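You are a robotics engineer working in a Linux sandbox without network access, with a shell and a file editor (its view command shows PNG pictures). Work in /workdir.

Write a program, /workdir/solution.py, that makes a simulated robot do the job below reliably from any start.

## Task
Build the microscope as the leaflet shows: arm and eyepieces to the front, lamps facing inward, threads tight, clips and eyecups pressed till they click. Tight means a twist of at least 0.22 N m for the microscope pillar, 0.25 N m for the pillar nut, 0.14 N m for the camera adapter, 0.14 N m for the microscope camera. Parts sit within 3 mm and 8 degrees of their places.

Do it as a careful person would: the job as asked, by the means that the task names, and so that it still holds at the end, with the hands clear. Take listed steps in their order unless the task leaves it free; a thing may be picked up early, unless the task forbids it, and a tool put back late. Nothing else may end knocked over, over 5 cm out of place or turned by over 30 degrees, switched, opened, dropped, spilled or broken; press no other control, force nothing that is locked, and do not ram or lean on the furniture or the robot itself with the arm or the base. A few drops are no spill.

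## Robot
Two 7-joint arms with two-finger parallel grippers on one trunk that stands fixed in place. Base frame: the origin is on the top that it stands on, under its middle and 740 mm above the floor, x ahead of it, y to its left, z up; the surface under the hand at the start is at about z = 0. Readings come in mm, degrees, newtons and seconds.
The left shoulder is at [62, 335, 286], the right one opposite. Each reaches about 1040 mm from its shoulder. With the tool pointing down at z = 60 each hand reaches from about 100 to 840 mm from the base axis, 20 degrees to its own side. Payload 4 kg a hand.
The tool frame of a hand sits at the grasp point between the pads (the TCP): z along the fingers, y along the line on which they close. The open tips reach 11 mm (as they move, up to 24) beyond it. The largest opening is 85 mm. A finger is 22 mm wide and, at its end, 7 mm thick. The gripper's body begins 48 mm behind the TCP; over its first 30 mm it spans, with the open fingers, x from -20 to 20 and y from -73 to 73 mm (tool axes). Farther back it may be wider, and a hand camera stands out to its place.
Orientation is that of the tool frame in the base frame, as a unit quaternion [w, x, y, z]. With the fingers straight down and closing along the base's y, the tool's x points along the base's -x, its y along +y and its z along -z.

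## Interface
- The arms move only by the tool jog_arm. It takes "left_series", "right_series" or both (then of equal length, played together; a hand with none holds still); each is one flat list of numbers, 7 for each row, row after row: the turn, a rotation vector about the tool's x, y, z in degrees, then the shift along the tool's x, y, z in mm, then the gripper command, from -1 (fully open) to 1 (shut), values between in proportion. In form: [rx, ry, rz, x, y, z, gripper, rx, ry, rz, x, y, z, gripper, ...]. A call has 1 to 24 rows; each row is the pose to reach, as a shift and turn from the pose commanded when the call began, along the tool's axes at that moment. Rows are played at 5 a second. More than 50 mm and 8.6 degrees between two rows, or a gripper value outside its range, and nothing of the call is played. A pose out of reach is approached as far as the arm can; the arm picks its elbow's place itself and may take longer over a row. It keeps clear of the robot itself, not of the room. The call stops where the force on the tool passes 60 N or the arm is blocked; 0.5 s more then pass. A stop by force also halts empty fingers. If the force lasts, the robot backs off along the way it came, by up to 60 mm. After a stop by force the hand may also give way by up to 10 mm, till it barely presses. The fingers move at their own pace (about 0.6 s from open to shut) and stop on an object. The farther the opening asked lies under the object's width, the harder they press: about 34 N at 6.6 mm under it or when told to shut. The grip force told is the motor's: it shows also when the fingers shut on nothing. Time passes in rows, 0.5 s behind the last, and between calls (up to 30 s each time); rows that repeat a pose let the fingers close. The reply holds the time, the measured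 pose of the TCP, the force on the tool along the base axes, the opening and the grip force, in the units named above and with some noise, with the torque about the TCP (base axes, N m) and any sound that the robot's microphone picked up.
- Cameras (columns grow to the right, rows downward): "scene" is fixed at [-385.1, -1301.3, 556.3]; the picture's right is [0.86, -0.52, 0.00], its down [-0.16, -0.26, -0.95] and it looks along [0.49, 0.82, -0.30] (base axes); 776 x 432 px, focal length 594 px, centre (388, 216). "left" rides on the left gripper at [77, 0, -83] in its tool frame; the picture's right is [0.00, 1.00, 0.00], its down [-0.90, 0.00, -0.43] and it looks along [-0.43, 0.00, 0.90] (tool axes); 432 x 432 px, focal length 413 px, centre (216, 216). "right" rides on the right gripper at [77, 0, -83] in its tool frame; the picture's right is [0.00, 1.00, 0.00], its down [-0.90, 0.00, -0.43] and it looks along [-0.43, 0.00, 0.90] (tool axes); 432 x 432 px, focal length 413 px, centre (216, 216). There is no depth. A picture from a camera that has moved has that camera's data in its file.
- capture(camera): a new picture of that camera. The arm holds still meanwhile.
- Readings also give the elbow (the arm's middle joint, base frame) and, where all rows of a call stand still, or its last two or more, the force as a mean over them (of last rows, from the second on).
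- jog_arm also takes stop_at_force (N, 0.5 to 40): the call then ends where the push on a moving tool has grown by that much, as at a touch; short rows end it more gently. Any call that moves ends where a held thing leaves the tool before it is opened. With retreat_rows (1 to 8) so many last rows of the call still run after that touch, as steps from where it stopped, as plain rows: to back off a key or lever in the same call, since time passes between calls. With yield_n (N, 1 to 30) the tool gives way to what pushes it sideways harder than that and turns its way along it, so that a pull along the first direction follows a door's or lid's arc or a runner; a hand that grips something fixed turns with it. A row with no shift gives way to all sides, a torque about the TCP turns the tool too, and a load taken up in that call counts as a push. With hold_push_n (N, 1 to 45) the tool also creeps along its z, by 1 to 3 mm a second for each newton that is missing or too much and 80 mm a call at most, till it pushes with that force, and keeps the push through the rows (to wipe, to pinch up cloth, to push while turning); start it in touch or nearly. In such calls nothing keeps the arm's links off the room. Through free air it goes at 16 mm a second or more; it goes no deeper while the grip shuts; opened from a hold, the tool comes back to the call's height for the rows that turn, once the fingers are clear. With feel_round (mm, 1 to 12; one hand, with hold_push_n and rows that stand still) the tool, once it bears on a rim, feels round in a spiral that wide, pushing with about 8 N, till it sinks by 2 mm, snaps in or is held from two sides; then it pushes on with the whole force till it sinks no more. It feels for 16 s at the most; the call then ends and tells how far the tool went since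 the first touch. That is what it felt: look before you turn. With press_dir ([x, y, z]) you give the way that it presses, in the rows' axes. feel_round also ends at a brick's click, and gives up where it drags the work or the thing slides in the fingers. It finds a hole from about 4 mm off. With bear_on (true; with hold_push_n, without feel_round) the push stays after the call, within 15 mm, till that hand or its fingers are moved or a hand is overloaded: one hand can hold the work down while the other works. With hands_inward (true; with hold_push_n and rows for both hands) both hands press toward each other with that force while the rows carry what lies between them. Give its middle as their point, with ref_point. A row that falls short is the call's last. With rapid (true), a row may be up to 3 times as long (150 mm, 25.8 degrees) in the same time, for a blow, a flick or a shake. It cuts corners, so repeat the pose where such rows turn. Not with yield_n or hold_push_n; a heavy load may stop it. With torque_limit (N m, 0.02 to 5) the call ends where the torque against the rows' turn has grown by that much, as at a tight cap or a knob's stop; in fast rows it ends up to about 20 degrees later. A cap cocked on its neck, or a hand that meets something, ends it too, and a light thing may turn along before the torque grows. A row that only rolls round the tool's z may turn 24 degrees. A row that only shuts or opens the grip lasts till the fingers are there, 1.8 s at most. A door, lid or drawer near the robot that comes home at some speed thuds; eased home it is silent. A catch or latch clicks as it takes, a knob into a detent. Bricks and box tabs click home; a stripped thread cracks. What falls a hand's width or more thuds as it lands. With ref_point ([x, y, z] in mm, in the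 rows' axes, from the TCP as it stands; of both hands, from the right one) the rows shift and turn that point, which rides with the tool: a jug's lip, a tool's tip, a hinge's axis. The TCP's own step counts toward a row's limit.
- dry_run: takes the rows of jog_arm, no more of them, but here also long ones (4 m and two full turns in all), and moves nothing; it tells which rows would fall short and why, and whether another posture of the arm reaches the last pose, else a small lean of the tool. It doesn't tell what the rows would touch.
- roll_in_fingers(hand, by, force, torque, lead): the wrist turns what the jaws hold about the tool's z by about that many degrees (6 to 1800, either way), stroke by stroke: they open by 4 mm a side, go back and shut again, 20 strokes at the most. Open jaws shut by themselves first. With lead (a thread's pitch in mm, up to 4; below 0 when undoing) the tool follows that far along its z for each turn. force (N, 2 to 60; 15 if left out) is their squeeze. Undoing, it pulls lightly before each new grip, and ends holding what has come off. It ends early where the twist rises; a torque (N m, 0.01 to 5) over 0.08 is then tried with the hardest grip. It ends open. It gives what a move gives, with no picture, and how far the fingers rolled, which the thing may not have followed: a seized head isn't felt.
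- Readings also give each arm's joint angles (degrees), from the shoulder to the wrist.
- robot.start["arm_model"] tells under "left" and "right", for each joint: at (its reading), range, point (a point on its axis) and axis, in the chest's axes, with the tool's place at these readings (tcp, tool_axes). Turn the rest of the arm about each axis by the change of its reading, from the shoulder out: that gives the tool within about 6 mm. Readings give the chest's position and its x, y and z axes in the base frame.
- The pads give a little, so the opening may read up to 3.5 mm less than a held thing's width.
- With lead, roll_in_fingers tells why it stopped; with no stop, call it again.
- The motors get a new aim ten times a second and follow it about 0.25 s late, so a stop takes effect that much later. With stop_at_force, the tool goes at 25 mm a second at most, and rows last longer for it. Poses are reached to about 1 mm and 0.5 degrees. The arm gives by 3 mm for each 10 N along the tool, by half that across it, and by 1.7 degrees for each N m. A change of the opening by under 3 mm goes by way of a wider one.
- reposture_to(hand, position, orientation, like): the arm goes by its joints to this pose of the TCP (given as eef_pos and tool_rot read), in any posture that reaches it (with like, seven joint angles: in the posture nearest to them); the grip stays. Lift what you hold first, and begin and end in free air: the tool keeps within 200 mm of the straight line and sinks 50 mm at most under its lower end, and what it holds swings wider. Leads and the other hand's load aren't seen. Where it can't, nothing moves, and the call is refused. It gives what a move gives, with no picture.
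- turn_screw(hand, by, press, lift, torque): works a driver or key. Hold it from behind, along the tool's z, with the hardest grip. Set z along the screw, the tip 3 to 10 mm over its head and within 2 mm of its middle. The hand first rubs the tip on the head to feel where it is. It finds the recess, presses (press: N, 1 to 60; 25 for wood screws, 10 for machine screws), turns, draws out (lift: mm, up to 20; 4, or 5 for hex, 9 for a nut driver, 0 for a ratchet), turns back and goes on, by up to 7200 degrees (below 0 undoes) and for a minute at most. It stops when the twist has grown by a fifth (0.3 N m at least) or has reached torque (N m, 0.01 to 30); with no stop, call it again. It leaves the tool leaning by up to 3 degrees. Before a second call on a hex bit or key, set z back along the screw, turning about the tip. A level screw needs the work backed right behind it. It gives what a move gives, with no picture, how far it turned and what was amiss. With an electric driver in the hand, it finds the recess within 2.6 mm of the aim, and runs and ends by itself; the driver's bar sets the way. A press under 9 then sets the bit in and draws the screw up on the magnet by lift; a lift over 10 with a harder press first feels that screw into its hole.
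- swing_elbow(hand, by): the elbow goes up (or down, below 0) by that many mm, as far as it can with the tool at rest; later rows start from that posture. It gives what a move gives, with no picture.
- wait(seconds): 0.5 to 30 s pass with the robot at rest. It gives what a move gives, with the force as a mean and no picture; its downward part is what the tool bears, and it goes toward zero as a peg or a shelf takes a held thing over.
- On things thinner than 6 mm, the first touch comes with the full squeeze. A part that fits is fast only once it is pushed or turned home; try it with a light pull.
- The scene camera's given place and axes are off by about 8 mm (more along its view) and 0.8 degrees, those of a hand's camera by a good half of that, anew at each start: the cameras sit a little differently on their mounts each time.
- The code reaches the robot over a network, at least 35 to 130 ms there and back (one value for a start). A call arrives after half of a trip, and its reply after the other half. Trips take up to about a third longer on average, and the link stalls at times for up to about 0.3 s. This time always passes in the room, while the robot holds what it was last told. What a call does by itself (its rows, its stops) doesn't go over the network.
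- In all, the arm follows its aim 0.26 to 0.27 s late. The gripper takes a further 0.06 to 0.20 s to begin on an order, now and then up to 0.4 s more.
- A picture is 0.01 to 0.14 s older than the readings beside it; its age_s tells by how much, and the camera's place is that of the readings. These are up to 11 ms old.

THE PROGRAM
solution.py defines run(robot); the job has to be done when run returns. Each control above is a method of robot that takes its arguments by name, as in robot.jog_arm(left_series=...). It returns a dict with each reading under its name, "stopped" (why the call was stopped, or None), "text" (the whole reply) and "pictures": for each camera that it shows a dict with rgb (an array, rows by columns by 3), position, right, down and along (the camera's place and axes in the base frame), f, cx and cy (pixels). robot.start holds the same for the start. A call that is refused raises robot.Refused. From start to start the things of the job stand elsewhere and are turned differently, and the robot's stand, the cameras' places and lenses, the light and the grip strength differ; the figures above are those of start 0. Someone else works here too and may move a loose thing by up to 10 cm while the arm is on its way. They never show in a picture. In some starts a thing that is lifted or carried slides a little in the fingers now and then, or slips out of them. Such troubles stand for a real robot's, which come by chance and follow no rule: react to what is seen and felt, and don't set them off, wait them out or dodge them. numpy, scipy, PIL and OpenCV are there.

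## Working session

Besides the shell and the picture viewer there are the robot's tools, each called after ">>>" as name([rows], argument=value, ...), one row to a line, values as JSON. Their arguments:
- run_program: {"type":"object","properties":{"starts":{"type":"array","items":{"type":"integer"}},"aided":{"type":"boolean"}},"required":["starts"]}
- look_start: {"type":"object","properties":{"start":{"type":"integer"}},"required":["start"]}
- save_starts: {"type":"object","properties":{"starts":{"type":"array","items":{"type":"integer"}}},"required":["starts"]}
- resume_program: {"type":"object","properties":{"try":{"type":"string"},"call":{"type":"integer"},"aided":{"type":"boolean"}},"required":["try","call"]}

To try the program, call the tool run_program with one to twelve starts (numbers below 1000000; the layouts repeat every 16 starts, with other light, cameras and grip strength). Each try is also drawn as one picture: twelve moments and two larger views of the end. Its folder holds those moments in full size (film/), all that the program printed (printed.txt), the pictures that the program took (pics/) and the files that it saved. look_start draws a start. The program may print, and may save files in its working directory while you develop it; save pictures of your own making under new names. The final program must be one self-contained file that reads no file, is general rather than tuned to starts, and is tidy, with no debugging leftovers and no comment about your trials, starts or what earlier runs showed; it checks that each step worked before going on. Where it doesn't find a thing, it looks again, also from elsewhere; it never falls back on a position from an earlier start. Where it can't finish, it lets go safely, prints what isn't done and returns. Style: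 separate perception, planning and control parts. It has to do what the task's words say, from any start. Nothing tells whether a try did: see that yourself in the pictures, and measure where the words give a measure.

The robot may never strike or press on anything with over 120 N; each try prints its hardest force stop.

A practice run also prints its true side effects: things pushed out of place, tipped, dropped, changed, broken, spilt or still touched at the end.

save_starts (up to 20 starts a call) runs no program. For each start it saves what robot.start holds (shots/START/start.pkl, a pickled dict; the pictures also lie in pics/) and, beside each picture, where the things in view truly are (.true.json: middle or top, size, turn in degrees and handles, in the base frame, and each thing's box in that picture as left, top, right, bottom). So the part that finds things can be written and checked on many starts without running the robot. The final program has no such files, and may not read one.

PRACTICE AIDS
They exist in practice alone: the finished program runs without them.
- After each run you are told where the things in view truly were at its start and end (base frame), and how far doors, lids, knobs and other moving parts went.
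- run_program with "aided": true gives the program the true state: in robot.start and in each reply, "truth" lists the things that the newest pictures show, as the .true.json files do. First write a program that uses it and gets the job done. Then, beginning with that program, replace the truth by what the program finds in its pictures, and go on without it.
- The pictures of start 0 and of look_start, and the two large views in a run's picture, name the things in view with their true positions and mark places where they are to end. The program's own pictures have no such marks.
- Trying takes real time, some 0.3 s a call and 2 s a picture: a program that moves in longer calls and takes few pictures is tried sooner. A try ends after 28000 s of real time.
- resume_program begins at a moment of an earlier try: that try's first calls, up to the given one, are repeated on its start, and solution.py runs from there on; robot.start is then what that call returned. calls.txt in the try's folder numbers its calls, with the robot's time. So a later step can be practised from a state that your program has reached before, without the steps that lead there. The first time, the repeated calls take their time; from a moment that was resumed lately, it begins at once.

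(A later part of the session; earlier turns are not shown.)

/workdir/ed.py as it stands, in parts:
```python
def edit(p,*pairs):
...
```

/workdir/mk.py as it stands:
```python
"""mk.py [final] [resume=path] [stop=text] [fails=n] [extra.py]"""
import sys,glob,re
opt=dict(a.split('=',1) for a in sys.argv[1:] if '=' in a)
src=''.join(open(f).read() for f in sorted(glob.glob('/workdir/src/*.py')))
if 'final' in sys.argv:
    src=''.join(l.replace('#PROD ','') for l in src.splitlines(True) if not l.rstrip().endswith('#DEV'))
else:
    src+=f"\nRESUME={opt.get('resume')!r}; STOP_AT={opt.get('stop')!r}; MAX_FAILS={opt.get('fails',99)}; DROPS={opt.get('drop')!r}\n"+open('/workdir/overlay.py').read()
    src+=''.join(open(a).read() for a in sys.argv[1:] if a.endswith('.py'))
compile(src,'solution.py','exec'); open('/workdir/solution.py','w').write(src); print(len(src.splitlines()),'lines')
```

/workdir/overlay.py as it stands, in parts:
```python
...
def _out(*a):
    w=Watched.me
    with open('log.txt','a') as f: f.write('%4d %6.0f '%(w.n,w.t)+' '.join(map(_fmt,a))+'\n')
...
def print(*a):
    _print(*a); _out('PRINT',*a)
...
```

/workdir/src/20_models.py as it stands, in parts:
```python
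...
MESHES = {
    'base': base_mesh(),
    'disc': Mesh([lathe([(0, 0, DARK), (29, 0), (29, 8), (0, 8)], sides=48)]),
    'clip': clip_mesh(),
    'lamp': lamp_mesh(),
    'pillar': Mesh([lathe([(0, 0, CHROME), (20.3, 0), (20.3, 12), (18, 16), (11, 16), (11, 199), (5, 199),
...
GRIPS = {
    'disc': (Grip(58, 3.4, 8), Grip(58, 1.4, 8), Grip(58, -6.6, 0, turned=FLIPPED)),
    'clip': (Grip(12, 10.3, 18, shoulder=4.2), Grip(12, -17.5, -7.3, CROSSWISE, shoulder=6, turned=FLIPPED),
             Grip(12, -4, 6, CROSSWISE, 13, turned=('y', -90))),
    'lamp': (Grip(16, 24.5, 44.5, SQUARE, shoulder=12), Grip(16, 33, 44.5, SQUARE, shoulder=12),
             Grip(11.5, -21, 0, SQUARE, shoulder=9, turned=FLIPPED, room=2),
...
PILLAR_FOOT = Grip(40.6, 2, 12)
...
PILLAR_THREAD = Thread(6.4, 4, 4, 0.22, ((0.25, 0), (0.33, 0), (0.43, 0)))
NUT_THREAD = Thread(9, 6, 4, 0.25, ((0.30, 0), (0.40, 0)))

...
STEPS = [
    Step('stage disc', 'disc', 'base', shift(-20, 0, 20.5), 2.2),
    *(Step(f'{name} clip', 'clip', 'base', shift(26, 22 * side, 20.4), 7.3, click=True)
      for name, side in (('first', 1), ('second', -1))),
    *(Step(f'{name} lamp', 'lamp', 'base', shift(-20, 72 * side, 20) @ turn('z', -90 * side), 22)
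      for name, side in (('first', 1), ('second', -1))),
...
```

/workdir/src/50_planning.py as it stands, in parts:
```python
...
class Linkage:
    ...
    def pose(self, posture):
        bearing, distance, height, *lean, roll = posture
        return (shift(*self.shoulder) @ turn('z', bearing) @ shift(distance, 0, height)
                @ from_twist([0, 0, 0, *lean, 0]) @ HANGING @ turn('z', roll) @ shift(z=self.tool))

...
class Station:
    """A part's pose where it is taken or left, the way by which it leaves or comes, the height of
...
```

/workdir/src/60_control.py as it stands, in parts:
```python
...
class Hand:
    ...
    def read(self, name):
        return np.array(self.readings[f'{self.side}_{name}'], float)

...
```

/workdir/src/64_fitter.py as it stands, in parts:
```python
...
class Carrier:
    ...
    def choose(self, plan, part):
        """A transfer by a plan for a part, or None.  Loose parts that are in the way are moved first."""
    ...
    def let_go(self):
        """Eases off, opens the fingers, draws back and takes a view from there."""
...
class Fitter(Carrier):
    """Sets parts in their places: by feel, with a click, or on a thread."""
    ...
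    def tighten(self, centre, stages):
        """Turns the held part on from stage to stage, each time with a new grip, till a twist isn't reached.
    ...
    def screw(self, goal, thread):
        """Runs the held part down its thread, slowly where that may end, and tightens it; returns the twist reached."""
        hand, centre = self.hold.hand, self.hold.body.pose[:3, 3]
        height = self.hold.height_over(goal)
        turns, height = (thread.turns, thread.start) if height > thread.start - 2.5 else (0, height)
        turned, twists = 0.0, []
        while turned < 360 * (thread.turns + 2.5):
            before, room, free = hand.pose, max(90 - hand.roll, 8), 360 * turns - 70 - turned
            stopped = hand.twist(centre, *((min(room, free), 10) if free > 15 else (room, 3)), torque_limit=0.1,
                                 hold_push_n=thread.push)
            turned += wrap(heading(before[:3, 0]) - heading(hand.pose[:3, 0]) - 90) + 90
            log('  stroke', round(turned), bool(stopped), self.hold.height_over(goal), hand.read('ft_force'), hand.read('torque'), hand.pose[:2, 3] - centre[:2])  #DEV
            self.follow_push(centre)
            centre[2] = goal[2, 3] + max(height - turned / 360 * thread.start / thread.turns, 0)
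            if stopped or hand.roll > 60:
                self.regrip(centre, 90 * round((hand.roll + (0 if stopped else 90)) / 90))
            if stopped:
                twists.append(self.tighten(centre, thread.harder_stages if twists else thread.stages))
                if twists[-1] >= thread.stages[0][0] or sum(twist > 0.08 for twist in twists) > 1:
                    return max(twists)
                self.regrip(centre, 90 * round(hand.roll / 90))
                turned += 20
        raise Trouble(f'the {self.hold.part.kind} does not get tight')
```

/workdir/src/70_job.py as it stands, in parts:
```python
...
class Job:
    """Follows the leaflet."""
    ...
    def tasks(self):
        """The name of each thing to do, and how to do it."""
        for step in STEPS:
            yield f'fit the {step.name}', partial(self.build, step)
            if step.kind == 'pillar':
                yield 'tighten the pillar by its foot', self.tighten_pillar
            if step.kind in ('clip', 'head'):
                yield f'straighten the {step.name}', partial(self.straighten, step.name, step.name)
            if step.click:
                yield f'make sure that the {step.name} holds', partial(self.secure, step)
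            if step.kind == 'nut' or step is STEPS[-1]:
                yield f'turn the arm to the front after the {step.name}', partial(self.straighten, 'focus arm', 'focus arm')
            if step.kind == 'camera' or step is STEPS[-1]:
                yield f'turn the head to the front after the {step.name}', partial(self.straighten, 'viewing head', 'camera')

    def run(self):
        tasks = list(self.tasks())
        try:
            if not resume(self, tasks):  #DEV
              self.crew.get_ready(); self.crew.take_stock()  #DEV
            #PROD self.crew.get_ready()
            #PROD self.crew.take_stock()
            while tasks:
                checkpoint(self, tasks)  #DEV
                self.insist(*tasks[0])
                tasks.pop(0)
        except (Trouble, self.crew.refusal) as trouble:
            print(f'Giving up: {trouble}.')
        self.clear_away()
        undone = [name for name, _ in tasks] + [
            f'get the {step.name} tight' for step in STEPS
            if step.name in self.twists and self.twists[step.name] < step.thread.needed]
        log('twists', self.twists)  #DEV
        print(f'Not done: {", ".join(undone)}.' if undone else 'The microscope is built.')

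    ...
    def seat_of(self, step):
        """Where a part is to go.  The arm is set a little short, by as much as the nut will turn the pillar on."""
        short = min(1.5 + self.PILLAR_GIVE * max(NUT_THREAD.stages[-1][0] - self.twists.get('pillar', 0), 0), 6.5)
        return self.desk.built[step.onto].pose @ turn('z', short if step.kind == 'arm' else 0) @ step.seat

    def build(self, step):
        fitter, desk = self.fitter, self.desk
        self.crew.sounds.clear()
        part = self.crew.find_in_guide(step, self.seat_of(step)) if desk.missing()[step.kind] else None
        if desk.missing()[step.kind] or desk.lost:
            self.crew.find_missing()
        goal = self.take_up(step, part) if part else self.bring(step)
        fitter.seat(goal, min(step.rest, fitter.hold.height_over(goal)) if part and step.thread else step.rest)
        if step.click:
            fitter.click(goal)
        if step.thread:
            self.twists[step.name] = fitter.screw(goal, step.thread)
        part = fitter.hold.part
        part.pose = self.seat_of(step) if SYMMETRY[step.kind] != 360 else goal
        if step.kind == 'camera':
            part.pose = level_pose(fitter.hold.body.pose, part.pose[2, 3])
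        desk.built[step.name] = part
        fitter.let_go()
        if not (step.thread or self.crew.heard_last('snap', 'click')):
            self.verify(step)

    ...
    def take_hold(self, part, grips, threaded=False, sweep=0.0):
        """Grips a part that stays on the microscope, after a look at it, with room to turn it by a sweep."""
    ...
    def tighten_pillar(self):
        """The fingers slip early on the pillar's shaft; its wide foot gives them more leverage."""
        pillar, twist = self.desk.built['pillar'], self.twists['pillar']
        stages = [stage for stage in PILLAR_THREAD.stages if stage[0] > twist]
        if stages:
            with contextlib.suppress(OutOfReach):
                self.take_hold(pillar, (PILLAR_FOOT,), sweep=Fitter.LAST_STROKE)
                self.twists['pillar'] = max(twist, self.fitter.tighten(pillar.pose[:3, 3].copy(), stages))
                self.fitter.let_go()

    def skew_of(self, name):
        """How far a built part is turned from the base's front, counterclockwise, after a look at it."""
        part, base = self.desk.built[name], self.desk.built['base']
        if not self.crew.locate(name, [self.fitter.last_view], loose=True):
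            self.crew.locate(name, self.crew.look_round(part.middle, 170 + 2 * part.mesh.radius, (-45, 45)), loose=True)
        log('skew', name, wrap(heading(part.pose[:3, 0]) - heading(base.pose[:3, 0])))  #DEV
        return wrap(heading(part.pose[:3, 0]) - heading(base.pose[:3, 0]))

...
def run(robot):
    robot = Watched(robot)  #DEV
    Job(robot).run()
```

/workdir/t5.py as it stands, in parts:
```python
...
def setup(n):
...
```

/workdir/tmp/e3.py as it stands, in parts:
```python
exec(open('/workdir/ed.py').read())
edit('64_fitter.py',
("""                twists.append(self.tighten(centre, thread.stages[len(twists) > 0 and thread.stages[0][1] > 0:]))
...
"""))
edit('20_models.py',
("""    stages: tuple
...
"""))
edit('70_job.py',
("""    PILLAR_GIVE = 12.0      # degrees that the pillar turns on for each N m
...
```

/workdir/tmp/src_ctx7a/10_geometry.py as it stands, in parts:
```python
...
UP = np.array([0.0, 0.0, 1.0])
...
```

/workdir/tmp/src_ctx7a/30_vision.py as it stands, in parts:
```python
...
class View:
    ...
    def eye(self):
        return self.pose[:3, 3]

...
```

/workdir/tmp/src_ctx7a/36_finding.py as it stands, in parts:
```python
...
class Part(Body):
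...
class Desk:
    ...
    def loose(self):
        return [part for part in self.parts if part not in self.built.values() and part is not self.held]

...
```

```bash
cd /workdir; for s in 20 17; do echo == $s; grep -n "X turn the arm" -B14 -A45 runs/034_start$s/log.txt | grep -v "X about\|lower\|force" | cut -c1-170 | head -48; done; cat tmp/p0.txt tmp/p1.txt | tail -0
```

```text
== 20
266- 843   1200   tighten 0.20 0.35 [ 0.08 -0.41  0.22] -37.09 [ 0.31  0.05 25.6 ]
268- 848   1205   tighten 0.25 0.39 [-0.08 -0.36 -0.21] -38.90 [ 0.31  0.05 25.6 ]
270- 853   1211   tighten 0.29 0.40 [-0.15 -0.23  0.06] -39.88 [ 0.31  0.05 25.6 ]
272- 858   1216   tighten 0.22 0.34 [-0.02 -0.27  0.13] -40.71 [ 0.21  0.05 25.6 ]
274- 863   1222   tighten 0.22 0.37 [-0.57 -0.27  0.11] -42.20 [ 0.31 -0.05 25.6 ]
276- 868   1228   tighten 0.22 0.30 [-0.2  -0.14 -0.37] -43.69 [ 0.31 -0.05 25.6 ]
278- 873   1233   tighten 0.23 0.34 [-0.34 -0.37 -0.23] -45.03 [ 0.31  0.05 25.6 ]
279- 874   1233   X after nut B-93 P145 A-96 C-160 N122 Z32 H-88 D-91
280: 882   1243 ===== X turn the arm real 1523 cpu 132
281- 883   1243 TRUTH base 324,-408,21 y-93 t0 | sleeve 399,-412,88 y52 t0 | arm 349,-406,170 y-96 t0 | collar 400,-411,210 y-160 t0 | pillar 399,-411,126 y145 t0 | nut 3
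282- 883   1243 locate focus arm [  0.89  -0.31  -0.    -0.    -0.   -10.27] 0.56 1294 k0883_36
283- 883   1243 skew focus arm -9.56
284- 883   1243 X arm skew -2.56
285- 884   1243 plan arm right grip 0 tilt 55 az 270 len 18.00 cost 1.87
286- 887   1249 locate focus arm [-0.29  1.53  0.    0.    0.   -0.6 ] 0.57 1477 k0887_37
287- 900   1264 grip 68.10 22.4 [-0.26  0.21  0.48] [ 0.48  0.31 -0.38  0.03  0.02 -0.08]
289- 905   1268   X arm start hand -95.7 [ 0.02 -0.01  0.01  0.  ] [0.07 0.17 0.09] B-93 P145 S51 A-96 C-160 N122
291- 910   1273   X arm ccw hand -95.5 [-0.26] [-0.8   0.44  0.36] B-93 P145 S51 A-96 C-160 N122
293- 915   1277   X arm ccw hand -94.7 [-0.38] [-0.72  0.44  0.47] B-93 P146 S52 A-95 C-159 N123
295- 920   1281   X arm ccw hand -93.6 [-0.35] [ 2.19 -1.55  0.06] B-93 P147 S53 A-94 C-158 N124
297- 930   1292 locate focus arm [ 0.02  0.42  0.    0.    0.   -0.08] 0.56 1487 k0930_38
298- 930   1292 skew focus arm -8.13
299- 931   1292 X end B-93 P147 S53 A-94 C-158 N124
300- 931   1292 X arm skew -1.13
301- 931   1292 ===== fit the zoom body real 1593 cpu 135
302- 932   1292 TRUTH base 324,-408,21 y-93 t0 | sleeve 399,-412,88 y53 t0 | arm 349,-408,170 y-94 t0 | collar 400,-411,210 y-158 t0 | pillar 399,-411,126 y147 t0 | nut 3
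303- 934   1292 plan zoom right grip 0 tilt 0 az 240 len 23.00 cost 1.40
304- 938   1302 seen zoom [ 0.37 -0.04  0.    0.   -0.   -0.  ] 0.62 k0938_39
305- 949   1315 grip 58.50 22.6 [-0.14  0.32 -0.03] [-0.78 -0.18  0.54 -0.16  0.04  0.1 ]
306- 951   1316 in hand [ 0.01  0.13  0.28  0.21 -0.06  0.02] 0.57 k0951_40
307- 955   1325 hold 0.91 58.50 k0955_41
308- 958   1327 hold 0.89 58.50 k0958_42
309- 958   1327 locate focus arm [-0.16 -2.11  0.   -0.   -0.    0.31] 0.48 2175 k0958_43
322- 992   1367 after [-0.25  0.49 -1.24  0.4   0.18 -0.  ] 0.72 967 k0992_44
323- 992   1367 ===== fit the viewing head real 1664 cpu 141
324- 993   1367 TRUTH base 324,-408,21 y-93 t0 | sleeve 399,-412,88 y53 t0 | arm 349,-408,170 y-94 t0 | collar 400,-411,210 y-158 t0 | body 305,-405,158 y148 t0 | pillar 
325- 995   1367 plan head right grip 0 tilt 0 az 285 len 12.30 cost 1.45
== 17
235- 730   1044   tighten 0.27 0.40 [-0.36 -0.51  2.55] -27.07 [ 0.29 -0.11 26.4 ]
237- 735   1049   tighten 0.22 0.35 [-0.56 -0.45  2.89] -27.88 [ 0.29 -0.11 26.4 ]
239- 740   1054   tighten 0.27 0.38 [-0.69 -0.52  3.04] -29.55 [ 0.19 -0.11 26.4 ]
241- 745   1060   tighten 0.27 0.38 [ 0.42 -0.25  0.1 ] -30.49 [ 0.19 -0.11 26.4 ]
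243- 750   1065   tighten 0.26 0.37 [-0.32 -0.56  0.11] -31.32 [ 0.19 -0.11 26.4 ]
245- 755   1070   tighten 0.26 0.39 [-1.27 -0.59  2.49] -32.63 [ 0.19 -0.11 26.4 ]
247- 760   1075   tighten 0.25 0.40 [-0.6  -0.63  2.64] -33.35 [ 0.19 -0.11 26.4 ]
248- 761   1075   X after nut B-90 P167 A-89 C-134 N134 Z-138 H94
249: 770   1084 ===== X turn the arm real 1348 cpu 93
250- 771   1084 TRUTH base 288,-266,21 y-90 t0 | sleeve 363,-266,88 y11 t0 | arm 312,-267,170 y-89 t0 | collar 363,-266,210 y-134 t0 | pillar 363,-266,126 y167 t0 | nut 3
251- 771   1084 locate focus arm [ 0.41  0.39 -0.   -0.   -0.   -5.33] 0.57 1252 k0771_31
252- 771   1084 skew focus arm -5.67
253- 771   1084 X arm skew 1.33
254- 772   1084 plan arm right grip 0 tilt 70 az 270 len 18.00 cost 1.93
255- 776   1093 locate focus arm [-0.3   1.22  0.   -0.    0.   -0.74] 0.40 1331 k0776_32
256- 789   1110 grip 67.70 41.9 [0.13 0.22 0.46] [-0.46 -0.28  0.08  0.02  0.44 -0.08]
258- 794   1114   X arm start hand -89.3 [-0.02 -0.02  0.02  0.01] [-0.07  0.05  0.36] B-90 P167 S11 A-89 C-134 N134
260- 799   1118   X arm ccw hand -88.8 [-0.38] [-0.77  0.39  0.23] B-90 P168 S11 A-88 C-133 N134
262- 804   1122   X arm ccw hand -87.8 [-0.28] [-0.98 -0.22  0.09] B-90 P169 S12 A-87 C-132 N136
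264- 809   1127   X arm ccw hand -86.7 [-0.26] [-1.34  0.03  0.02] B-90 P169 S13 A-87 C-131 N136
266- 814   1131   X arm cw hand -87.0 [0.29] [0.39 0.24 0.29] B-90 P169 S13 A-87 C-131 N136
268- 819   1135   X arm cw hand -88.4 [0.38] [1.06 0.   0.42] B-90 P168 S11 A-88 C-133 N135
270- 824   1140   X arm cw hand -90.3 [0.26] [ 1.29 -0.17  0.07] B-90 P166 S10 A-90 C-135 N133
272- 833   1149 locate focus arm [ 0.14  0.5   0.   -0.    0.    0.03] 0.39 1331 k0833_33
273- 833   1149 skew focus arm -7.42
274- 834   1149 X end B-90 P166 S10 A-90 C-135 N133
275- 834   1149 X arm skew -0.42
276- 834   1149 ===== fit the zoom body real 1417 cpu 97
277- 835   1149 TRUTH base 288,-266,21 y-90 t0 | sleeve 363,-266,88 y10 t0 | arm 312,-266,170 y-90 t0 | collar 363,-266,210 y-135 t0 | pillar 363,-266,126 y166 t0 | nut 3
278- 837   1156 not reached left True 25 15 left hand would fall short: row 3, 4, 5, 6, 7, 8 (row 3: joint 6 at its end (1 is at the shoulder); short by 50.0 mm and 2.0 d
279- 839   1156 plan zoom left grip 0 tilt 15 az 45 len 21.16 cost 2.47
280- 843   1167 seen zoom [-0.79 -0.11  0.   -0.    0.    0.  ] 0.59 k0843_34
281- 853   1180 grip 58.40 41.6 [ 0.46 -0.44  0.33] [-0.21  0.33  0.3  -0.19  0.02 -0.4 ]
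282- 855   1181 in hand [-0.45 -0.36 -0.59 -0.12 -0.09 -0.01] 0.67 k0855_35
283- 860   1189 hold 0.94 58.40 k0860_36
284- 863   1191 hold 0.93 58.40 k0863_37
285- 863   1191 locate focus arm [-0.21 -1.56 -0.   -0.   -0.    0.52] 0.50 1675 k0863_38
293- 889   1222 after [-0.44  0.19 -0.57 -0.05 -0.01  0.  ] 0.75 1037 k0889_39
294- 889   1222 ===== fit the viewing head real 1475 cpu 105
```

```bash
cd /workdir; cat > tmp/e4.py <<'EOF'
exec(open('/workdir/ed.py').read())
edit('20_models.py',("((0.30, 0), (0.40, 0))","((0.30, 0), (0.36, 0))"))
edit('64_fitter.py',("sum(twist > 0.08 for twist in twists) > 1","sum(twist > 0.08 for twist in twists) > 2"))
edit('70_job.py',
(("            if step.kind == 'nut' or","            if step.kind == 'camera' or"),"""            if step.kind == 'nut':
                yield 'turn the arm to the front', partial(self.straighten, 'focus arm', 'focus arm')
"""),
(("            if step.kind == 'camera' or","    def run(self)"),"""            if step.kind == 'camera':
                yield 'turn the head to the front', partial(self.straighten, 'viewing head', 'camera')
        yield 'make sure that the arm points to the front', partial(self.straighten, 'focus arm', 'zoom body')
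        yield 'make sure that the head points to the front', partial(self.straighten, 'viewing head', 'camera')

"""),
("'tighten the pillar by its foot'","'make sure that the pillar is tight'"),
(('        """The fingers slip early','    def skew_of'),'''        """Where the fingers have slipped early on the pillar's shaft, its wide foot gives them more leverage."""
        pillar, twist, stages = self.desk.built['pillar'], self.twists['pillar'], PILLAR_THREAD.stages
        if twist < stages[0][0]:
            with contextlib.suppress(OutOfReach):
                self.take_hold(pillar, (PILLAR_FOOT,), sweep=Fitter.LAST_STROKE)
                self.twists['pillar'] = max(twist, self.fitter.tighten(pillar.pose[:3, 3].copy(), stages))
                self.fitter.let_go()

'''))
EOF
python3 tmp/e4.py; python3 mk.py fails=6
cat > t6.py <<'EOF'
exec(open('/workdir/t5.py').read().split("if __name__")[0])
for n in map(int,sys.argv[1:]):
    job,out,desc=setup(n); D=job.desk; F=job.fitter; t=time.time()
    for st in STEPS:
        c=[p for p in D.loose() if p.kind==st.kind]
        part=c[0] if c else Part(MESHES[st.kind],np.eye(4),st.kind)
        if not c: D.parts.append(part)
        part.pose=job.seat_of(st); D.built[st.name]=part
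    p=D.built['zoom body']; h=F.choose(partial(job.planner.hold,Station(p.pose,UP,part=p,sweep=-2),GRIPS['zoom'][:2]),p)
    print(n,'%.0fs'%(time.time()-t),out,h and (desc(h),h.start.grasp.azimuth),flush=True)
EOF
cat lib.py; export OMP_NUM_THREADS=1; timeout 500 python3 t6.py $(seq 0 15)
```

```text
3054 lines
import glob,pickle,time,sys
for _f in sorted(glob.glob('/workdir/src/*.py')): exec(compile(open(_f).read(),_f,'exec'))
np.set_printoptions(precision=2,suppress=True,linewidth=160)
def loadv(f,width=None):
    d=pickle.load(open(f,'rb')); T=d['told']
    v=View(dict(rgb=d['rgb'],position=T[:3,3],right=T[:3,0],down=T[:3,1],along=T[:3,2],f=d['f'],cx=d['rgb'].shape[1]/2,cy=d['rgb'].shape[0]/2),d.get('side')); v.pose=d['pose']; v.d=d
    if d.get('hand') is not None and d.get('width') is not None: v.own_parts=[Body(Mesh([block(*b,DARK) for b in finger_boxes(d['width'])]),d['hand'])]
    return v
def draw(body,v,others=(),size=340,pad=12):
    o=Outline(body,v,others)
    if not len(o.index): return np.zeros((size,size,3),np.uint8)
    c=(o.pixels.min(0)+o.pixels.max(0))/2; r=np.ptp(o.pixels,axis=0).max()/2+pad; k=size/2/r
    im=cv2.warpAffine(v.rgb[...,::-1].copy(),np.array([[k,0,size/2-k*c[0]],[0,k,size/2-k*c[1]]]),(size,size),flags=cv2.INTER_CUBIC)
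    im=(255*(im/255)**.75).astype(np.uint8)
    pl,f=o.nearest(np.zeros(len(o.index)),1.0)
    for p,ff in zip((o.pixels-c)*k+size/2,f): cv2.circle(im,(int(p[0]*16),int(p[1]*16)),14,(0,255,0) if ff>.3 else (0,0,255),-1,cv2.LINE_AA,4)
    return im
def sheet(ims,out='/workdir/tmp/a.png',cols=5):
    ims=list(ims)
    while len(ims)%cols: ims.append(ims[0]*0)
    cv2.imwrite(out,np.vstack([np.hstack(ims[i:i+cols]) for i in range(0,len(ims),cols)]))
0 10s [] ('R1:90/3.2', 135)
1 6s [] ('R1:90/3.1', 255)
2 11s [] ('L1:90/3.5', 195)
3 4s [] ('R1:90/3.2', 210)
4 4s [] ('R1:90/3.1', 225)
5 5s [] ('R1:90/3.1', 240)
6 9s [] ('R1:90/3.3', 150)
7 4s [] ('R1:90/3.0', 225)
8 5s [] ('R1:90/3.4', 195)
9 6s [] ('R1:90/3.1', 120)
10 4s [] ('R1:90/3.0', 225)
11 9s [] ('R1:90/3.5', 150)
12 10s [] ('L1:90/3.7', 195)
13 5s [] ('R1:90/3.1', 195)
14 5s [] ('R1:90/3.1', 255)
15 11s [] ('R1:90/3.4', 150)
```

```bash
cd /workdir; cat > tmp/xf.py <<'EOF'

def _tighten_pillar(self):
    pillar, twist = self.desk.built['pillar'], self.twists['pillar']
    stages=[s for s in PILLAR_THREAD.stages if s[0]>twist]
    if twist<.3:
        with contextlib.suppress(OutOfReach):
            self.take_hold(pillar, (PILLAR_FOOT,), sweep=Fitter.LAST_STROKE)
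            self.twists['pillar'] = max(twist, self.fitter.tighten(pillar.pose[:3, 3].copy(), stages))
            self.fitter.let_go()
Job.tighten_pillar=_tighten_pillar
EOF
cat > tmp/xl.py <<'EOF'

_cp0=checkpoint
def checkpoint(job,tasks):
    _cp0(job,tasks)
    r=job.crew.hands['left'].robot.capture(camera='scene'); T=r.get('truth') or []; b=job.desk.built['base'].pose
    if T: _out('TRUTH',' | '.join('%s %d,%d,%d y%d t%d'%(t['name'].split()[-1],*t['centre'],t['yaw'],t['tilt']) for t in T if np.linalg.norm(np.array(t['centre'][:2])-b[:2,3])<170))
EOF
python3 mk.py fails=7 tmp/xf.py tmp/xl.py; cp -r src tmp/src_ctx8a; free -m; df -h /workdir | tail -1
```

```text
3070 lines
               total        used        free      shared  buff/cache   available
Mem:            3987         377        3357          13         488        3609
Swap:              0           0           0
/dev/vda        252G  3.6G   78G   5% /
```

>>> run_program(starts=[64,65,66,67,68,69,70,71,72,73], aided=true)

```text
start 64: the program ran to its end; ended at 2615 s after 1698 calls; force stops 0; side effects: none; picture: runs/035_start64/film.png
truly, at the start (base frame, mm): microscope base middle [381.0, -108.0, 21.0], turned -87.0 degrees; stage disc middle [217.0, 220.0, 16.0], turned -123.0 degrees; side lamp middle [359.0, 208.0, 45.0], turned -82.0 degrees; side lamp middle [425.0, 214.0, 13.0], turned 79.0 degrees; riser sleeve middle [636.0, 32.0, 52.0], turned 0.0 degrees; focus arm middle [397.0, 51.0, 30.0], turned -90.0 degrees; pillar collar middle [207.0, -20.0, 10.0], turned 107.0 degrees; zoom body middle [63.0, -160.0, 50.0], turned 108.0 degrees; viewing head middle [382.0, -269.0, 40.0], turned -90.0 degrees; relay lens middle [169.0, -416.0, 13.0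], turned 135.0 degrees; eyepiece middle [275.0, -283.0, 26.0], turned -118.0 degrees; eyepiece middle [133.0, -260.0, 26.0], turned -60.0 degrees; stage clip middle [182.0, 162.0, 17.0], turned -123.0 degrees; stage clip middle [159.0, 127.0, 17.0], turned -123.0 degrees; microscope pillar middle [471.0, -252.0, 106.0], turned -134.0 degrees; pillar nut middle [658.0, 114.0, 10.0], turned 150.0 degrees
truly, at the end (base frame, mm): microscope base middle [381.0, -108.0, 21.0], turned -87.0 degrees; stage disc middle [361.0, -108.0, 24.0], turned -150.0 degrees; side lamp middle [359.0, -53.0, 61.0], turned -87.0 degrees; side lamp middle [364.0, -165.0, 61.0], turned 93.0 degrees; riser sleeve middle [456.0, -105.0, 88.0], turned -13.0 degrees; focus arm middle [405.0, -107.0, 170.0], turned -87.0 degrees; pillar collar middle [456.0, -104.0, 210.0], turned 122.0 degrees; zoom body middle [362.0, -108.0, 158.0], turned 93.0 degrees; viewing head middle [346.0, -109.0, 237.0], turned -87.0 degrees; eyepiece middle [310.0, -80.0, 268.0], turned -133.0 degrees; eyepiece middle [313.0, -142.0, 268.0], turned -101.0 degrees; stage clip middle [390.0, -129.0, 31.0], turned -88.0 degrees; stage clip middle [388.0, -85.0, 31.0], turned -89.0 degrees; microscope pillar middle [456.0, -104.0, 126.0], turned 153.0 degrees; pillar nut middle [456.0, -104.0, 230.0], turned 111.0 degrees; camera adapter middle [371.0, -108.0, 275.0], turned -7.0 degrees
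The adapter has slid in the fingers by 8 mm and 5 degrees.
The adapter has slid in the fingers by 3 mm and 0 degrees.
The microscope is built.

start 65: the program ran to its end; ended at 2147 s after 1388 calls; force stops 0; side effects: none; picture: runs/035_start65/film.png
truly, at the start (base frame, mm): microscope base middle [288.0, -266.0, 21.0], turned -90.0 degrees; stage disc middle [124.0, 14.0, 16.0], turned -106.0 degrees; side lamp middle [363.0, 8.0, 45.0], turned -90.0 degrees; side lamp middle [433.0, 8.0, 45.0], turned -90.0 degrees; riser sleeve middle [446.0, -258.0, 52.0], turned 17.0 degrees; focus arm middle [391.0, -113.0, 30.0], turned -90.0 degrees; pillar collar middle [249.0, -44.0, 10.0], turned -112.0 degrees; zoom body middle [102.0, -230.0, 50.0], turned -138.0 degrees; viewing head middle [338.0, -441.0, 40.0], turned 94.0 degrees; relay lens middle [228.0, -439.0, 13.0], turned 138.0 degrees; eyepiece middle [208.0, -490.0, 26.0], turned -127.0 degrees; stage clip middle [106.0, -52.0, 17.0], turned -106.0 degrees; microscope pillar middle [518.0, -4.0, 106.0], turned 166.0 degrees; pillar nut middle [520.0, 62.0, 10.0], turned 172.0 degrees; camera adapter middle [266.0, -597.0, 22.0], turned -114.0 degrees; microscope camera middle [434.0, -508.0, 23.0], turned 15.0 degrees
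truly, at the end (base frame, mm): microscope base middle [288.0, -266.0, 21.0], turned -90.0 degrees; stage disc middle [268.0, -266.0, 24.0], turned -92.0 degrees; side lamp middle [268.0, -322.0, 61.0], turned 90.0 degrees; side lamp middle [268.0, -210.0, 61.0], turned -90.0 degrees; riser sleeve middle [364.0, -267.0, 88.0], turned 12.0 degrees; focus arm middle [312.0, -266.0, 170.0], turned -91.0 degrees; pillar collar middle [363.0, -266.0, 210.0], turned -132.0 degrees; zoom body middle [268.0, -264.0, 158.0], turned -160.0 degrees; viewing head middle [253.0, -264.0, 237.0], turned -89.0 degrees; relay lens middle [277.0, -264.0, 261.0], turned 79.0 degrees; eyepiece middle [218.0, -295.0, 268.0], turned -1.0 degrees; eyepiece middle [217.0, -234.0, 268.0], turned -27.0 degrees; stage clip middle [296.0, -288.0, 31.0], turned -90.0 degrees; stage clip middle [296.0, -244.0, 31.0], turned -90.0 degrees; microscope pillar middle [363.0, -266.0, 126.0], turned 171.0 degrees; pillar nut middle [363.0, -266.0, 230.0], turned 140.0 degrees
The microscope is built.

start 66: the program ran to its end; ended at 2690 s after 1684 calls; force stops 0; side effects: none; picture: runs/035_start66/film.png
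truly, at the start (base frame, mm): microscope base middle [341.0, -9.0, 21.0], turned -89.0 degrees; side lamp middle [505.0, 261.0, 45.0], turned -92.0 degrees; riser sleeve middle [484.0, -243.0, 52.0], turned 107.0 degrees; focus arm middle [397.0, 151.0, 30.0], turned -90.0 degrees; zoom body middle [148.0, 75.0, 50.0], turned -118.0 degrees; viewing head middle [342.0, -187.0, 40.0], turned 97.0 degrees; relay lens middle [42.0, -217.0, 13.0], turned 168.0 degrees; eyepiece middle [245.0, -193.0, 26.0], turned -76.0 degrees; microscope pillar middle [631.0, 204.0, 106.0], turned -118.0 degrees; pillar nut middle [174.0, 237.0, 10.0], turned -15.0 degrees; camera adapter middle [326.0, -341.0, 22.0], turned -179.0 degrees; microscope camera middle [411.0, -361.0, 23.0], turned -109.0 degrees; eyecup middle [228.0, -306.0, 9.0], turned -98.0 degrees; eyecup middle [480.0, -172.0, 9.0], turned 98.0 degrees; lamp rack middle [470.0, 256.0, 12.0], turned -92.0 degrees; stage rack middle [261.0, 221.0, 7.0], turned -95.0 degrees
truly, at the end (base frame, mm): microscope base middle [341.0, -9.0, 21.0], turned -89.0 degrees; stage disc middle [321.0, -9.0, 24.0], turned -109.0 degrees; side lamp middle [322.0, -66.0, 61.0], turned 91.0 degrees; side lamp middle [320.0, 47.0, 61.0], turned -89.0 degrees; riser sleeve middle [415.0, -7.0, 88.0], turned 134.0 degrees; focus arm middle [364.0, -8.0, 170.0], turned -90.0 degrees; pillar collar middle [415.0, -8.0, 210.0], turned -127.0 degrees; zoom body middle [321.0, -9.0, 158.0], turned -55.0 degrees; viewing head middle [305.0, -10.0, 237.0], turned -86.0 degrees; eyepiece middle [268.0, 18.0, 268.0], turned -116.0 degrees; eyepiece middle [273.0, -43.0, 268.0], turned -111.0 degrees; stage clip middle [349.0, -31.0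, 31.0], turned -90.0 degrees; microscope pillar middle [416.0, -8.0, 126.0], turned -24.0 degrees; pillar nut middle [415.0, -8.0, 230.0], turned -90.0 degrees; camera adapter middle [330.0, -8.0, 275.0], turned -107.0 degrees; microscope camera middle [330.0, -8.0, 314.0], turned 3.0 degrees
The clip has slid in the fingers by 1 mm and 18 degrees.
The lamp has slid in the fingers by 3 mm and 0 degrees.
Trying to fit the zoom body: the zoom has slipped out of the fingers.
Trying to fit the zoom body: the fingers missed the zoom.
Trying to fit the zoom body: the zoom is not where it seemed to be.
Trying to fit the viewing head: the right arm was stopped: stopped in row 7 (right hand): the held thing left the tool; the commanded pose is now the measured one.
Trying to make sure that the head points to the front: there is no clear way for the arm.
Trying to make sure that the head points to the front: there is no clear way for the arm.
Trying to make sure that the head points to the front: there is no clear way for the arm.
Trying to make sure that the head points to the front: there is no clear way for the arm.
Giving up: dev: too many troubles.
Not done: make sure that the head points to the front.

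start 67: the program ran to its end; ended at 2539 s after 1683 calls; force stops 0; side effects: none; picture: runs/035_start67/film.png
truly, at the start (base frame, mm): microscope base middle [338.0, -516.0, 21.0], turned -90.0 degrees; stage disc middle [206.0, -179.0, 16.0], turned -98.0 degrees; side lamp middle [333.0, -199.0, 45.0], turned -91.0 degrees; side lamp middle [403.0, -200.0, 45.0], turned -91.0 degrees; riser sleeve middle [490.0, -551.0, 52.0], turned -101.0 degrees; focus arm middle [408.0, -355.0, 30.0], turned -89.0 degrees; pillar collar middle [517.0, -145.0, 10.0], turned -68.0 degrees; zoom body middle [109.0, -516.0, 50.0], turned 64.0 degrees; viewing head middle [96.0, -764.0, 40.0], turned -37.0 degrees; relay lens middle [202.0, -518.0, 13.0], turned 69.0 degrees; eyepiece middle [189.0, -593.0, 26.0], turned -74.0 degrees; eyepiece middle [195.0, -735.0, 26.0], turned -103.0 degrees; stage clip middle [199.0, -247.0, 17.0], turned -98.0 degrees; stage clip middle [193.0, -289.0, 17.0], turned -98.0 degrees; microscope pillar middle [579.0, -401.0, 106.0], turned 158.0 degrees; pillar nut middle [205.0, -383.0, 10.0], turned 96.0 degrees
truly, at the end (base frame, mm): microscope base middle [338.0, -516.0, 21.0], turned -90.0 degrees; stage disc middle [318.0, -515.0, 24.0], turned 142.0 degrees; side lamp middle [318.0, -572.0, 61.0], turned 90.0 degrees; side lamp middle [319.0, -460.0, 61.0], turned -90.0 degrees; riser sleeve middle [413.0, -516.0, 88.0], turned -102.0 degrees; focus arm middle [362.0, -517.0, 170.0], turned -89.0 degrees; pillar collar middle [413.0, -516.0, 210.0], turned -69.0 degrees; zoom body middle [318.0, -518.0, 158.0], turned 138.0 degrees; viewing head middle [303.0, -518.0, 237.0], turned -90.0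 degrees; eyepiece middle [268.0, -550.0, 268.0], turned -104.0 degrees; stage clip middle [346.0, -494.0, 31.0], turned -89.0 degrees; stage clip middle [346.0, -538.0, 31.0], turned -89.0 degrees; microscope pillar middle [413.0, -516.0, 126.0], turned 68.0 degrees; pillar nut middle [413.0, -516.0, 230.0], turned 68.0 degrees; camera adapter middle [328.0, -518.0, 275.0], turned -157.0 degrees; microscope camera middle [328.0, -518.0, 314.0], turned -92.0 degrees
The microscope is built.

start 68: the program ran to its end; ended at 2263 s after 1514 calls; force stops 0; side effects: none; picture: runs/035_start68/film.png
truly, at the start (base frame, mm): microscope base middle [324.0, -408.0, 21.0], turned -93.0 degrees; stage disc middle [288.0, -58.0, 16.0], turned -82.0 degrees; side lamp middle [540.0, -212.0, 45.0], turned -109.0 degrees; side lamp middle [606.0, -236.0, 45.0], turned -109.0 degrees; riser sleeve middle [584.0, -127.0, 52.0], turned 99.0 degrees; focus arm middle [397.0, -249.0, 30.0], turned -90.0 degrees; pillar collar middle [541.0, -23.0, 10.0], turned -147.0 degrees; zoom body middle [107.0, -725.0, 50.0], turned 32.0 degrees; viewing head middle [339.0, -576.0, 40.0], turned -88.0 degrees; eyepiece middle [253.0, -560.0, 26.0], turned -86.0 degrees; eyepiece middle [261.0, -668.0, 26.0], turned -100.0 degrees; stage clip middle [300.0, -125.0, 17.0], turned -82.0 degrees; stage clip middle [306.0, -166.0, 17.0], turned -82.0 degrees; microscope pillar middle [473.0, -499.0, 106.0], turned 8.0 degrees; pillar nut middle [237.0, -261.0, 10.0], turned 163.0 degrees; camera adapter middle [185.0, -658.0, 22.0], turned -91.0 degrees
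truly, at the end (base frame, mm): microscope base middle [324.0, -407.0, 21.0], turned -93.0 degrees; stage disc middle [304.0, -407.0, 24.0], turned -100.0 degrees; side lamp middle [307.0, -350.0, 61.0], turned -93.0 degrees; side lamp middle [302.0, -463.0, 61.0], turned 87.0 degrees; riser sleeve middle [400.0, -411.0, 88.0], turned 62.0 degrees; focus arm middle [349.0, -408.0, 170.0], turned -93.0 degrees; pillar collar middle [400.0, -411.0, 210.0], turned -154.0 degrees; zoom body middle [305.0, -406.0, 158.0], turned 149.0 degrees; viewing head middle [290.0, -405.0, 237.0], turned -94.0 degrees; eyepiece middle [257.0, -371.0, 268.0], turned -111.0 degrees; eyepiece middle [253.0, -434.0, 268.0], turned -125.0 degrees; stage clip middle [334.0, -386.0, 31.0], turned -93.0 degrees; stage clip middle [331.0, -430.0, 31.0], turned -94.0 degrees; microscope pillar middle [399.0, -411.0, 126.0], turned 145.0 degrees; pillar nut middle [399.0, -411.0, 230.0], turned 134.0 degrees; camera adapter middle [314.0, -406.0, 275.0], turned 17.0 degrees
The nut has slid in the fingers by 2 mm and 2 degrees.
The camera has slid in the fingers by 4 mm and 0 degrees.
Clearing away: the right arm fell short of its goal.
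The microscope is built.

start 69: the program ran to its end; ended at 1372 s after 832 calls; force stops 0; side effects: none; picture: runs/035_start69/film.png
truly, at the start (base frame, mm): microscope base middle [347.0, -354.0, 21.0], turned -92.0 degrees; stage disc middle [212.0, -55.0, 16.0], turned -126.0 degrees; side lamp middle [373.0, -47.0, 45.0], turned -91.0 degrees; side lamp middle [443.0, -49.0, 45.0], turned -91.0 degrees; riser sleeve middle [300.0, -542.0, 52.0], turned -91.0 degrees; focus arm middle [397.0, -199.0, 30.0], turned -90.0 degrees; pillar collar middle [566.0, -177.0, 10.0], turned 102.0 degrees; zoom body middle [133.0, -502.0, 50.0], turned 149.0 degrees; viewing head middle [393.0, -539.0, 40.0], turned 178.0 degrees; relay lens middle [267.0, -490.0, 13.0], turned 62.0 degrees; eyepiece middle [227.0, -553.0, 26.0], turned -101.0 degrees; eyepiece middle [188.0, -624.0, 26.0], turned -126.0 degrees; stage clip middle [174.0, -112.0, 17.0], turned -126.0 degrees; microscope pillar middle [588.0, -51.0, 106.0], turned 36.0 degrees; pillar nut middle [161.0, -358.0, 10.0], turned 137.0 degrees; camera adapter middle [324.0, -708.0, 22.0], turned 31.0 degrees
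truly, at the end (base frame, mm): microscope base middle [347.0, -354.0, 21.0], turned -92.0 degrees; stage disc middle [327.0, -353.0, 24.0], turned 157.0 degrees; side lamp middle [328.0, -297.0, 61.0], turned -92.0 degrees; side lamp middle [325.0, -410.0, 61.0], turned 88.0 degrees; riser sleeve middle [300.0, -542.0, 52.0], turned -91.0 degrees; focus arm middle [397.0, -199.0, 30.0], turned -90.0 degrees; pillar collar middle [566.0, -177.0, 10.0], turned 102.0 degrees; zoom body middle [133.0, -502.0, 50.0], turned 149.0 degrees; viewing head middle [393.0, -539.0, 40.0], turned 178.0 degrees; relay lens middle [267.0, -490.0, 13.0], turned 62.0 degrees; eyepiece middle [227.0, -553.0, 26.0], turned -101.0 degrees; eyepiece middle [188.0, -624.0, 26.0], turned -126.0 degrees; stage clip middle [355.0, -332.0, 31.0], turned -91.0 degrees; stage clip middle [354.0, -377.0, 31.0], turned -88.0 degrees; microscope pillar middle [422.0, -356.0, 126.0], turned 58.0 degrees; pillar nut middle [161.0, -358.0, 10.0], turned 137.0 degrees
Trying to fit the riser sleeve: a part has been moved.
Trying to fit the riser sleeve: a part has been moved.
Trying to fit the riser sleeve: a part has been moved.
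Trying to fit the riser sleeve: a part has been moved.
Trying to fit the riser sleeve: a part has been moved.
Trying to fit the riser sleeve: a part has been moved.
Trying to fit the riser sleeve: a part has been moved.
Trying to fit the riser sleeve: a part has been moved.
Giving up: dev: too many troubles.
Not done: fit the riser sleeve, fit the focus arm, fit the collar, fit the pillar nut, turn the arm to the front, fit the zoom body, fit the viewing head, straighten the viewing head, fit the relay lens, fit the camera adapter, fit the camera, turn the head to the front, fit the first eyepiece, fit the second eyepiece, fit the first eyecup, make sure that the first eyecup holds, fit the second eyecup, make sure that the second eyecup holds, make sure that the arm points to the front, make sure that the head points to the front.

start 70: the program ran to its end; ended at 2588 s after 1673 calls; force stops 0; side effects: none; picture: runs/035_start70/film.png
truly, at the start (base frame, mm): microscope base middle [363.0, -15.0, 21.0], turned -91.0 degrees; stage disc middle [214.0, 316.0, 16.0], turned -71.0 degrees; side lamp middle [469.0, 264.0, 45.0], turned -92.0 degrees; side lamp middle [539.0, 261.0, 45.0], turned -92.0 degrees; riser sleeve middle [268.0, 144.0, 52.0], turned 59.0 degrees; focus arm middle [393.0, 146.0, 30.0], turned -93.0 degrees; pillar collar middle [118.0, 48.0, 10.0], turned -37.0 degrees; zoom body middle [144.0, -42.0, 50.0], turned 143.0 degrees; viewing head middle [381.0, -181.0, 40.0], turned -91.0 degrees; relay lens middle [135.0, -178.0, 13.0], turned -97.0 degrees; eyepiece middle [281.0, -179.0, 26.0], turned -117.0 degrees; eyepiece middle [237.0, -336.0, 26.0], turned -71.0 degrees; stage clip middle [237.0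, 252.0, 17.0], turned -71.0 degrees; stage clip middle [251.0, 212.0, 17.0], turned -71.0 degrees; microscope pillar middle [520.0, 165.0, 106.0], turned 62.0 degrees; pillar nut middle [345.0, 243.0, 10.0], turned -114.0 degrees
truly, at the end (base frame, mm): microscope base middle [363.0, -16.0, 21.0], turned -91.0 degrees; stage disc middle [344.0, -16.0, 24.0], turned -102.0 degrees; side lamp middle [344.0, 41.0, 61.0], turned -91.0 degrees; side lamp middle [342.0, -72.0, 61.0], turned 89.0 degrees; riser sleeve middle [438.0, -17.0, 88.0], turned -153.0 degrees; focus arm middle [387.0, -18.0, 170.0], turned -89.0 degrees; pillar collar middle [438.0, -17.0, 210.0], turned -99.0 degrees; zoom body middle [343.0, -18.0, 158.0], turned -168.0 degrees; viewing head middle [328.0, -15.0, 237.0], turned -100.0 degrees; eyepiece middle [299.0, 21.0, 268.0], turned -161.0 degrees; eyepiece middle [288.0, -40.0, 268.0], turned -101.0 degrees; stage clip middle [371.0, -38.0, 31.0], turned -91.0 degrees; stage clip middle [372.0, 6.0, 31.0], turned -92.0 degrees; microscope pillar middle [438.0, -17.0, 126.0], turned 61.0 degrees; pillar nut middle [438.0, -17.0, 230.0], turned -175.0 degrees; camera adapter middle [352.0, -20.0, 275.0], turned 76.0 degrees
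A look is left out: the right arm fell short of its goal.
Trying to make sure that the head points to the front: there is no clear way for the arm.
Trying to make sure that the head points to the front: there is no clear way for the arm.
Trying to make sure that the head points to the front: there is no clear way for the arm.
Trying to make sure that the head points to the front: there is no clear way for the arm.
Trying to make sure that the head points to the front: there is no clear way for the arm.
Trying to make sure that the head points to the front: there is no clear way for the arm.
Trying to make sure that the head points to the front: there is no clear way for the arm.
Trying to make sure that the head points to the front: there is no clear way for the arm.
Giving up: dev: too many troubles.
Not done: make sure that the head points to the front.

start 71: the program ran to its end; ended at 2614 s after 1676 calls; force stops 0; side effects: none; picture: runs/035_start71/film.png
truly, at the start (base frame, mm): microscope base middle [288.0, -416.0, 21.0], turned -90.0 degrees; side lamp middle [363.0, -142.0, 45.0], turned -90.0 degrees; side lamp middle [433.0, -142.0, 45.0], turned -90.0 degrees; riser sleeve middle [433.0, -472.0, 52.0], turned -81.0 degrees; focus arm middle [355.0, -252.0, 30.0], turned -88.0 degrees; pillar collar middle [547.0, -88.0, 10.0], turned -93.0 degrees; zoom body middle [377.0, -774.0, 50.0], turned -39.0 degrees; viewing head middle [300.0, -575.0, 40.0], turned -85.0 degrees; relay lens middle [422.0, -685.0, 13.0], turned -124.0 degrees; eyepiece middle [183.0, -542.0, 26.0], turned -114.0 degrees; eyepiece middle [188.0, -652.0, 26.0], turned -61.0 degrees; stage clip middle [122.0, -166.0, 17.0], turned -63.0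 degrees; stage clip middle [177.0, -232.0, 5.0], turned 68.0 degrees; microscope pillar middle [447.0, -362.0, 106.0], turned -82.0 degrees; pillar nut middle [522.0, -168.0, 10.0], turned -157.0 degrees; camera adapter middle [35.0, -480.0, 22.0], turned -13.0 degrees
truly, at the end (base frame, mm): microscope base middle [288.0, -416.0, 21.0], turned -90.0 degrees; stage disc middle [268.0, -416.0, 24.0], turned -18.0 degrees; side lamp middle [268.0, -360.0, 61.0], turned -90.0 degrees; side lamp middle [268.0, -472.0, 61.0], turned 90.0 degrees; riser sleeve middle [363.0, -416.0, 88.0], turned -54.0 degrees; focus arm middle [312.0, -416.0, 170.0], turned -90.0 degrees; pillar collar middle [363.0, -416.0, 210.0], turned -97.0 degrees; zoom body middle [268.0, -415.0, 158.0], turned 48.0 degrees; viewing head middle [252.0, -415.0, 237.0], turned -91.0 degrees; eyepiece middle [216.0, -445.0, 268.0], turned 20.0 degrees; stage clip middle [296.0, -394.0, 31.0], turned -91.0 degrees; stage clip middle [296.0, -438.0, 31.0], turned -90.0 degrees; microscope pillar middle [363.0, -416.0, 126.0], turned -77.0 degrees; pillar nut middle [363.0, -416.0, 230.0], turned 173.0 degrees; camera adapter middle [277.0, -416.0, 275.0], turned -6.0 degrees; microscope camera middle [277.0, -416.0, 314.0], turned -18.0 degrees
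Trying to fit the second clip: the fingers missed the clip.
Trying to fit the riser sleeve: a part has been moved.
The microscope is built.

start 72: the program ran to its end; ended at 2880 s after 1821 calls; force stops 0; side effects: none; picture: runs/035_start72/film.png
truly, at the start (base frame, mm): microscope base middle [278.0, -565.0, 21.0], turned -96.0 degrees; stage disc middle [207.0, -213.0, 16.0], turned -94.0 degrees; side lamp middle [479.0, -368.0, 45.0], turned -89.0 degrees; side lamp middle [549.0, -366.0, 45.0], turned -89.0 degrees; riser sleeve middle [438.0, -654.0, 52.0], turned 78.0 degrees; focus arm middle [347.0, -399.0, 30.0], turned -90.0 degrees; pillar collar middle [546.0, -241.0, 10.0], turned 174.0 degrees; zoom body middle [27.0, -634.0, 50.0], turned 24.0 degrees; viewing head middle [329.0, -734.0, 40.0], turned 2.0 degrees; relay lens middle [205.0, -880.0, 13.0], turned 71.0 degrees; eyepiece middle [243.0, -770.0, 26.0], turned -77.0 degrees; eyepiece middle [273.0, -901.0, 26.0], turned -54.0 degrees; stage clip middle [189.0, -265.0, 9.0], turned -150.0 degrees; stage clip middle [202.0, -322.0, 17.0], turned -94.0 degrees; microscope pillar middle [448.0, -535.0, 106.0], turned -93.0 degrees; pillar nut middle [22.0, -504.0, 10.0], turned -154.0 degrees
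truly, at the end (base frame, mm): microscope base middle [279.0, -565.0, 21.0], turned -96.0 degrees; stage disc middle [259.0, -562.0, 24.0], turned -175.0 degrees; side lamp middle [265.0, -507.0, 61.0], turned -96.0 degrees; side lamp middle [253.0, -618.0, 61.0], turned 84.0 degrees; riser sleeve middle [353.0, -573.0, 88.0], turned -82.0 degrees; focus arm middle [302.0, -567.0, 170.0], turned -96.0 degrees; pillar collar middle [353.0, -573.0, 210.0], turned 164.0 degrees; zoom body middle [259.0, -563.0, 158.0], turned 153.0 degrees; viewing head middle [244.0, -561.0, 237.0], turned -95.0 degrees; eyepiece middle [212.0, -528.0, 268.0], turned -130.0 degrees; eyepiece middle [206.0, -589.0, 268.0], turned -94.0 degrees; stage clip middle [284.0, -587.0, 31.0], turned -97.0 degrees; stage clip middle [289.0, -544.0, 31.0], turned -96.0 degrees; microscope pillar middle [353.0, -573.0, 126.0], turned -125.0 degrees; pillar nut middle [353.0, -573.0, 230.0], turned 66.0 degrees; camera adapter middle [268.0, -564.0, 275.0], turned 178.0 degrees
The lamp has slid in the fingers by 13 mm and 1 degrees.
The arm has slid in the fingers by 12 mm and 20 degrees.
Trying to make sure that the pillar is tight: the arm sits badly in the fingers.
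Trying to make sure that the pillar is tight: row 3 steps farther than a row can; nothing moved.
Trying to fit the pillar nut: the fingers missed the nut.
The nut has slid in the fingers by 1 mm and 8 degrees.
The nut has slid in the fingers by 3 mm and 3 degrees.
The zoom has slid in the fingers by 3 mm and 0 degrees.
The head has slid in the fingers by 3 mm and 1 degrees.
The camera has slid in the fingers by 7 mm and 0 degrees.
The camera has slid in the fingers by 7 mm and 0 degrees.
The microscope is built.

start 73: the program ran to its end; ended at 3747 s after 3041 calls; force stops 0; side effects: none; picture: runs/035_start73/film.png
truly, at the start (base frame, mm): microscope base middle [151.0, -173.0, 21.0], turned 91.0 degrees; side lamp middle [421.0, 109.0, 13.0], turned 77.0 degrees; side lamp middle [445.0, 121.0, 45.0], turned -82.0 degrees; riser sleeve middle [338.0, -276.0, 52.0], turned 3.0 degrees; focus arm middle [395.0, -62.0, 30.0], turned -84.0 degrees; pillar collar middle [562.0, -71.0, 10.0], turned -12.0 degrees; zoom body middle [171.0, -503.0, 50.0], turned -40.0 degrees; viewing head middle [355.0, -383.0, 40.0], turned -66.0 degrees; relay lens middle [454.0, -324.0, 13.0], turned -86.0 degrees; eyepiece middle [185.0, -418.0, 26.0], turned -113.0 degrees; eyepiece middle [252.0, -400.0, 26.0], turned -92.0 degrees; stage clip middle [236.0, 41.0, 17.0], turned -86.0 degrees; stage clip middle [254.0, -6.0, 17.0], turned -14.0 degrees; microscope pillar middle [404.0, -220.0, 106.0], turned -88.0 degrees; pillar nut middle [563.0, 74.0, 10.0], turned -118.0 degrees; camera adapter middle [338.0, -541.0, 22.0], turned 88.0 degrees
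truly, at the end (base frame, mm): microscope base middle [151.0, -173.0, 21.0], turned 91.0 degrees; stage disc middle [170.0, -173.0, 24.0], turned -115.0 degrees; side lamp middle [172.0, -229.0, 61.0], turned 91.0 degrees; riser sleeve middle [76.0, -175.0, 88.0], turned 64.0 degrees; focus arm middle [127.0, -171.0, 170.0], turned 93.0 degrees; pillar collar middle [76.0, -175.0, 210.0], turned -73.0 degrees; zoom body middle [171.0, -169.0, 158.0], turned 59.0 degrees; viewing head middle [187.0, -169.0, 237.0], turned 92.0 degrees; eyepiece middle [221.0, -137.0, 268.0], turned -8.0 degrees; eyepiece middle [222.0, -199.0, 268.0], turned -55.0 degrees; stage clip middle [143.0, -195.0, 31.0], turned 92.0 degrees; microscope pillar middle [76.0, -174.0, 126.0], turned -56.0 degrees; pillar nut middle [76.0, -174.0, 230.0], turned 154.0 degrees; camera adapter middle [162.0, -170.0, 275.0], turned 111.0 degrees; microscope camera middle [162.0, -170.0, 314.0], turned 179.0 degrees; eyecup middle [243.0, -198.0, 288.0], turned 179.0 degrees
The lamp has slid in the fingers by 5 mm and 3 degrees.
Trying to fit the pillar: row 6 steps farther than a row can; nothing moved.
The arm has slid in the fingers by 3 mm and 3 degrees.
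Trying to fit the zoom body: a part has been moved.
The camera has slid in the fingers by 7 mm and 1 degrees.
The microscope is built.
```

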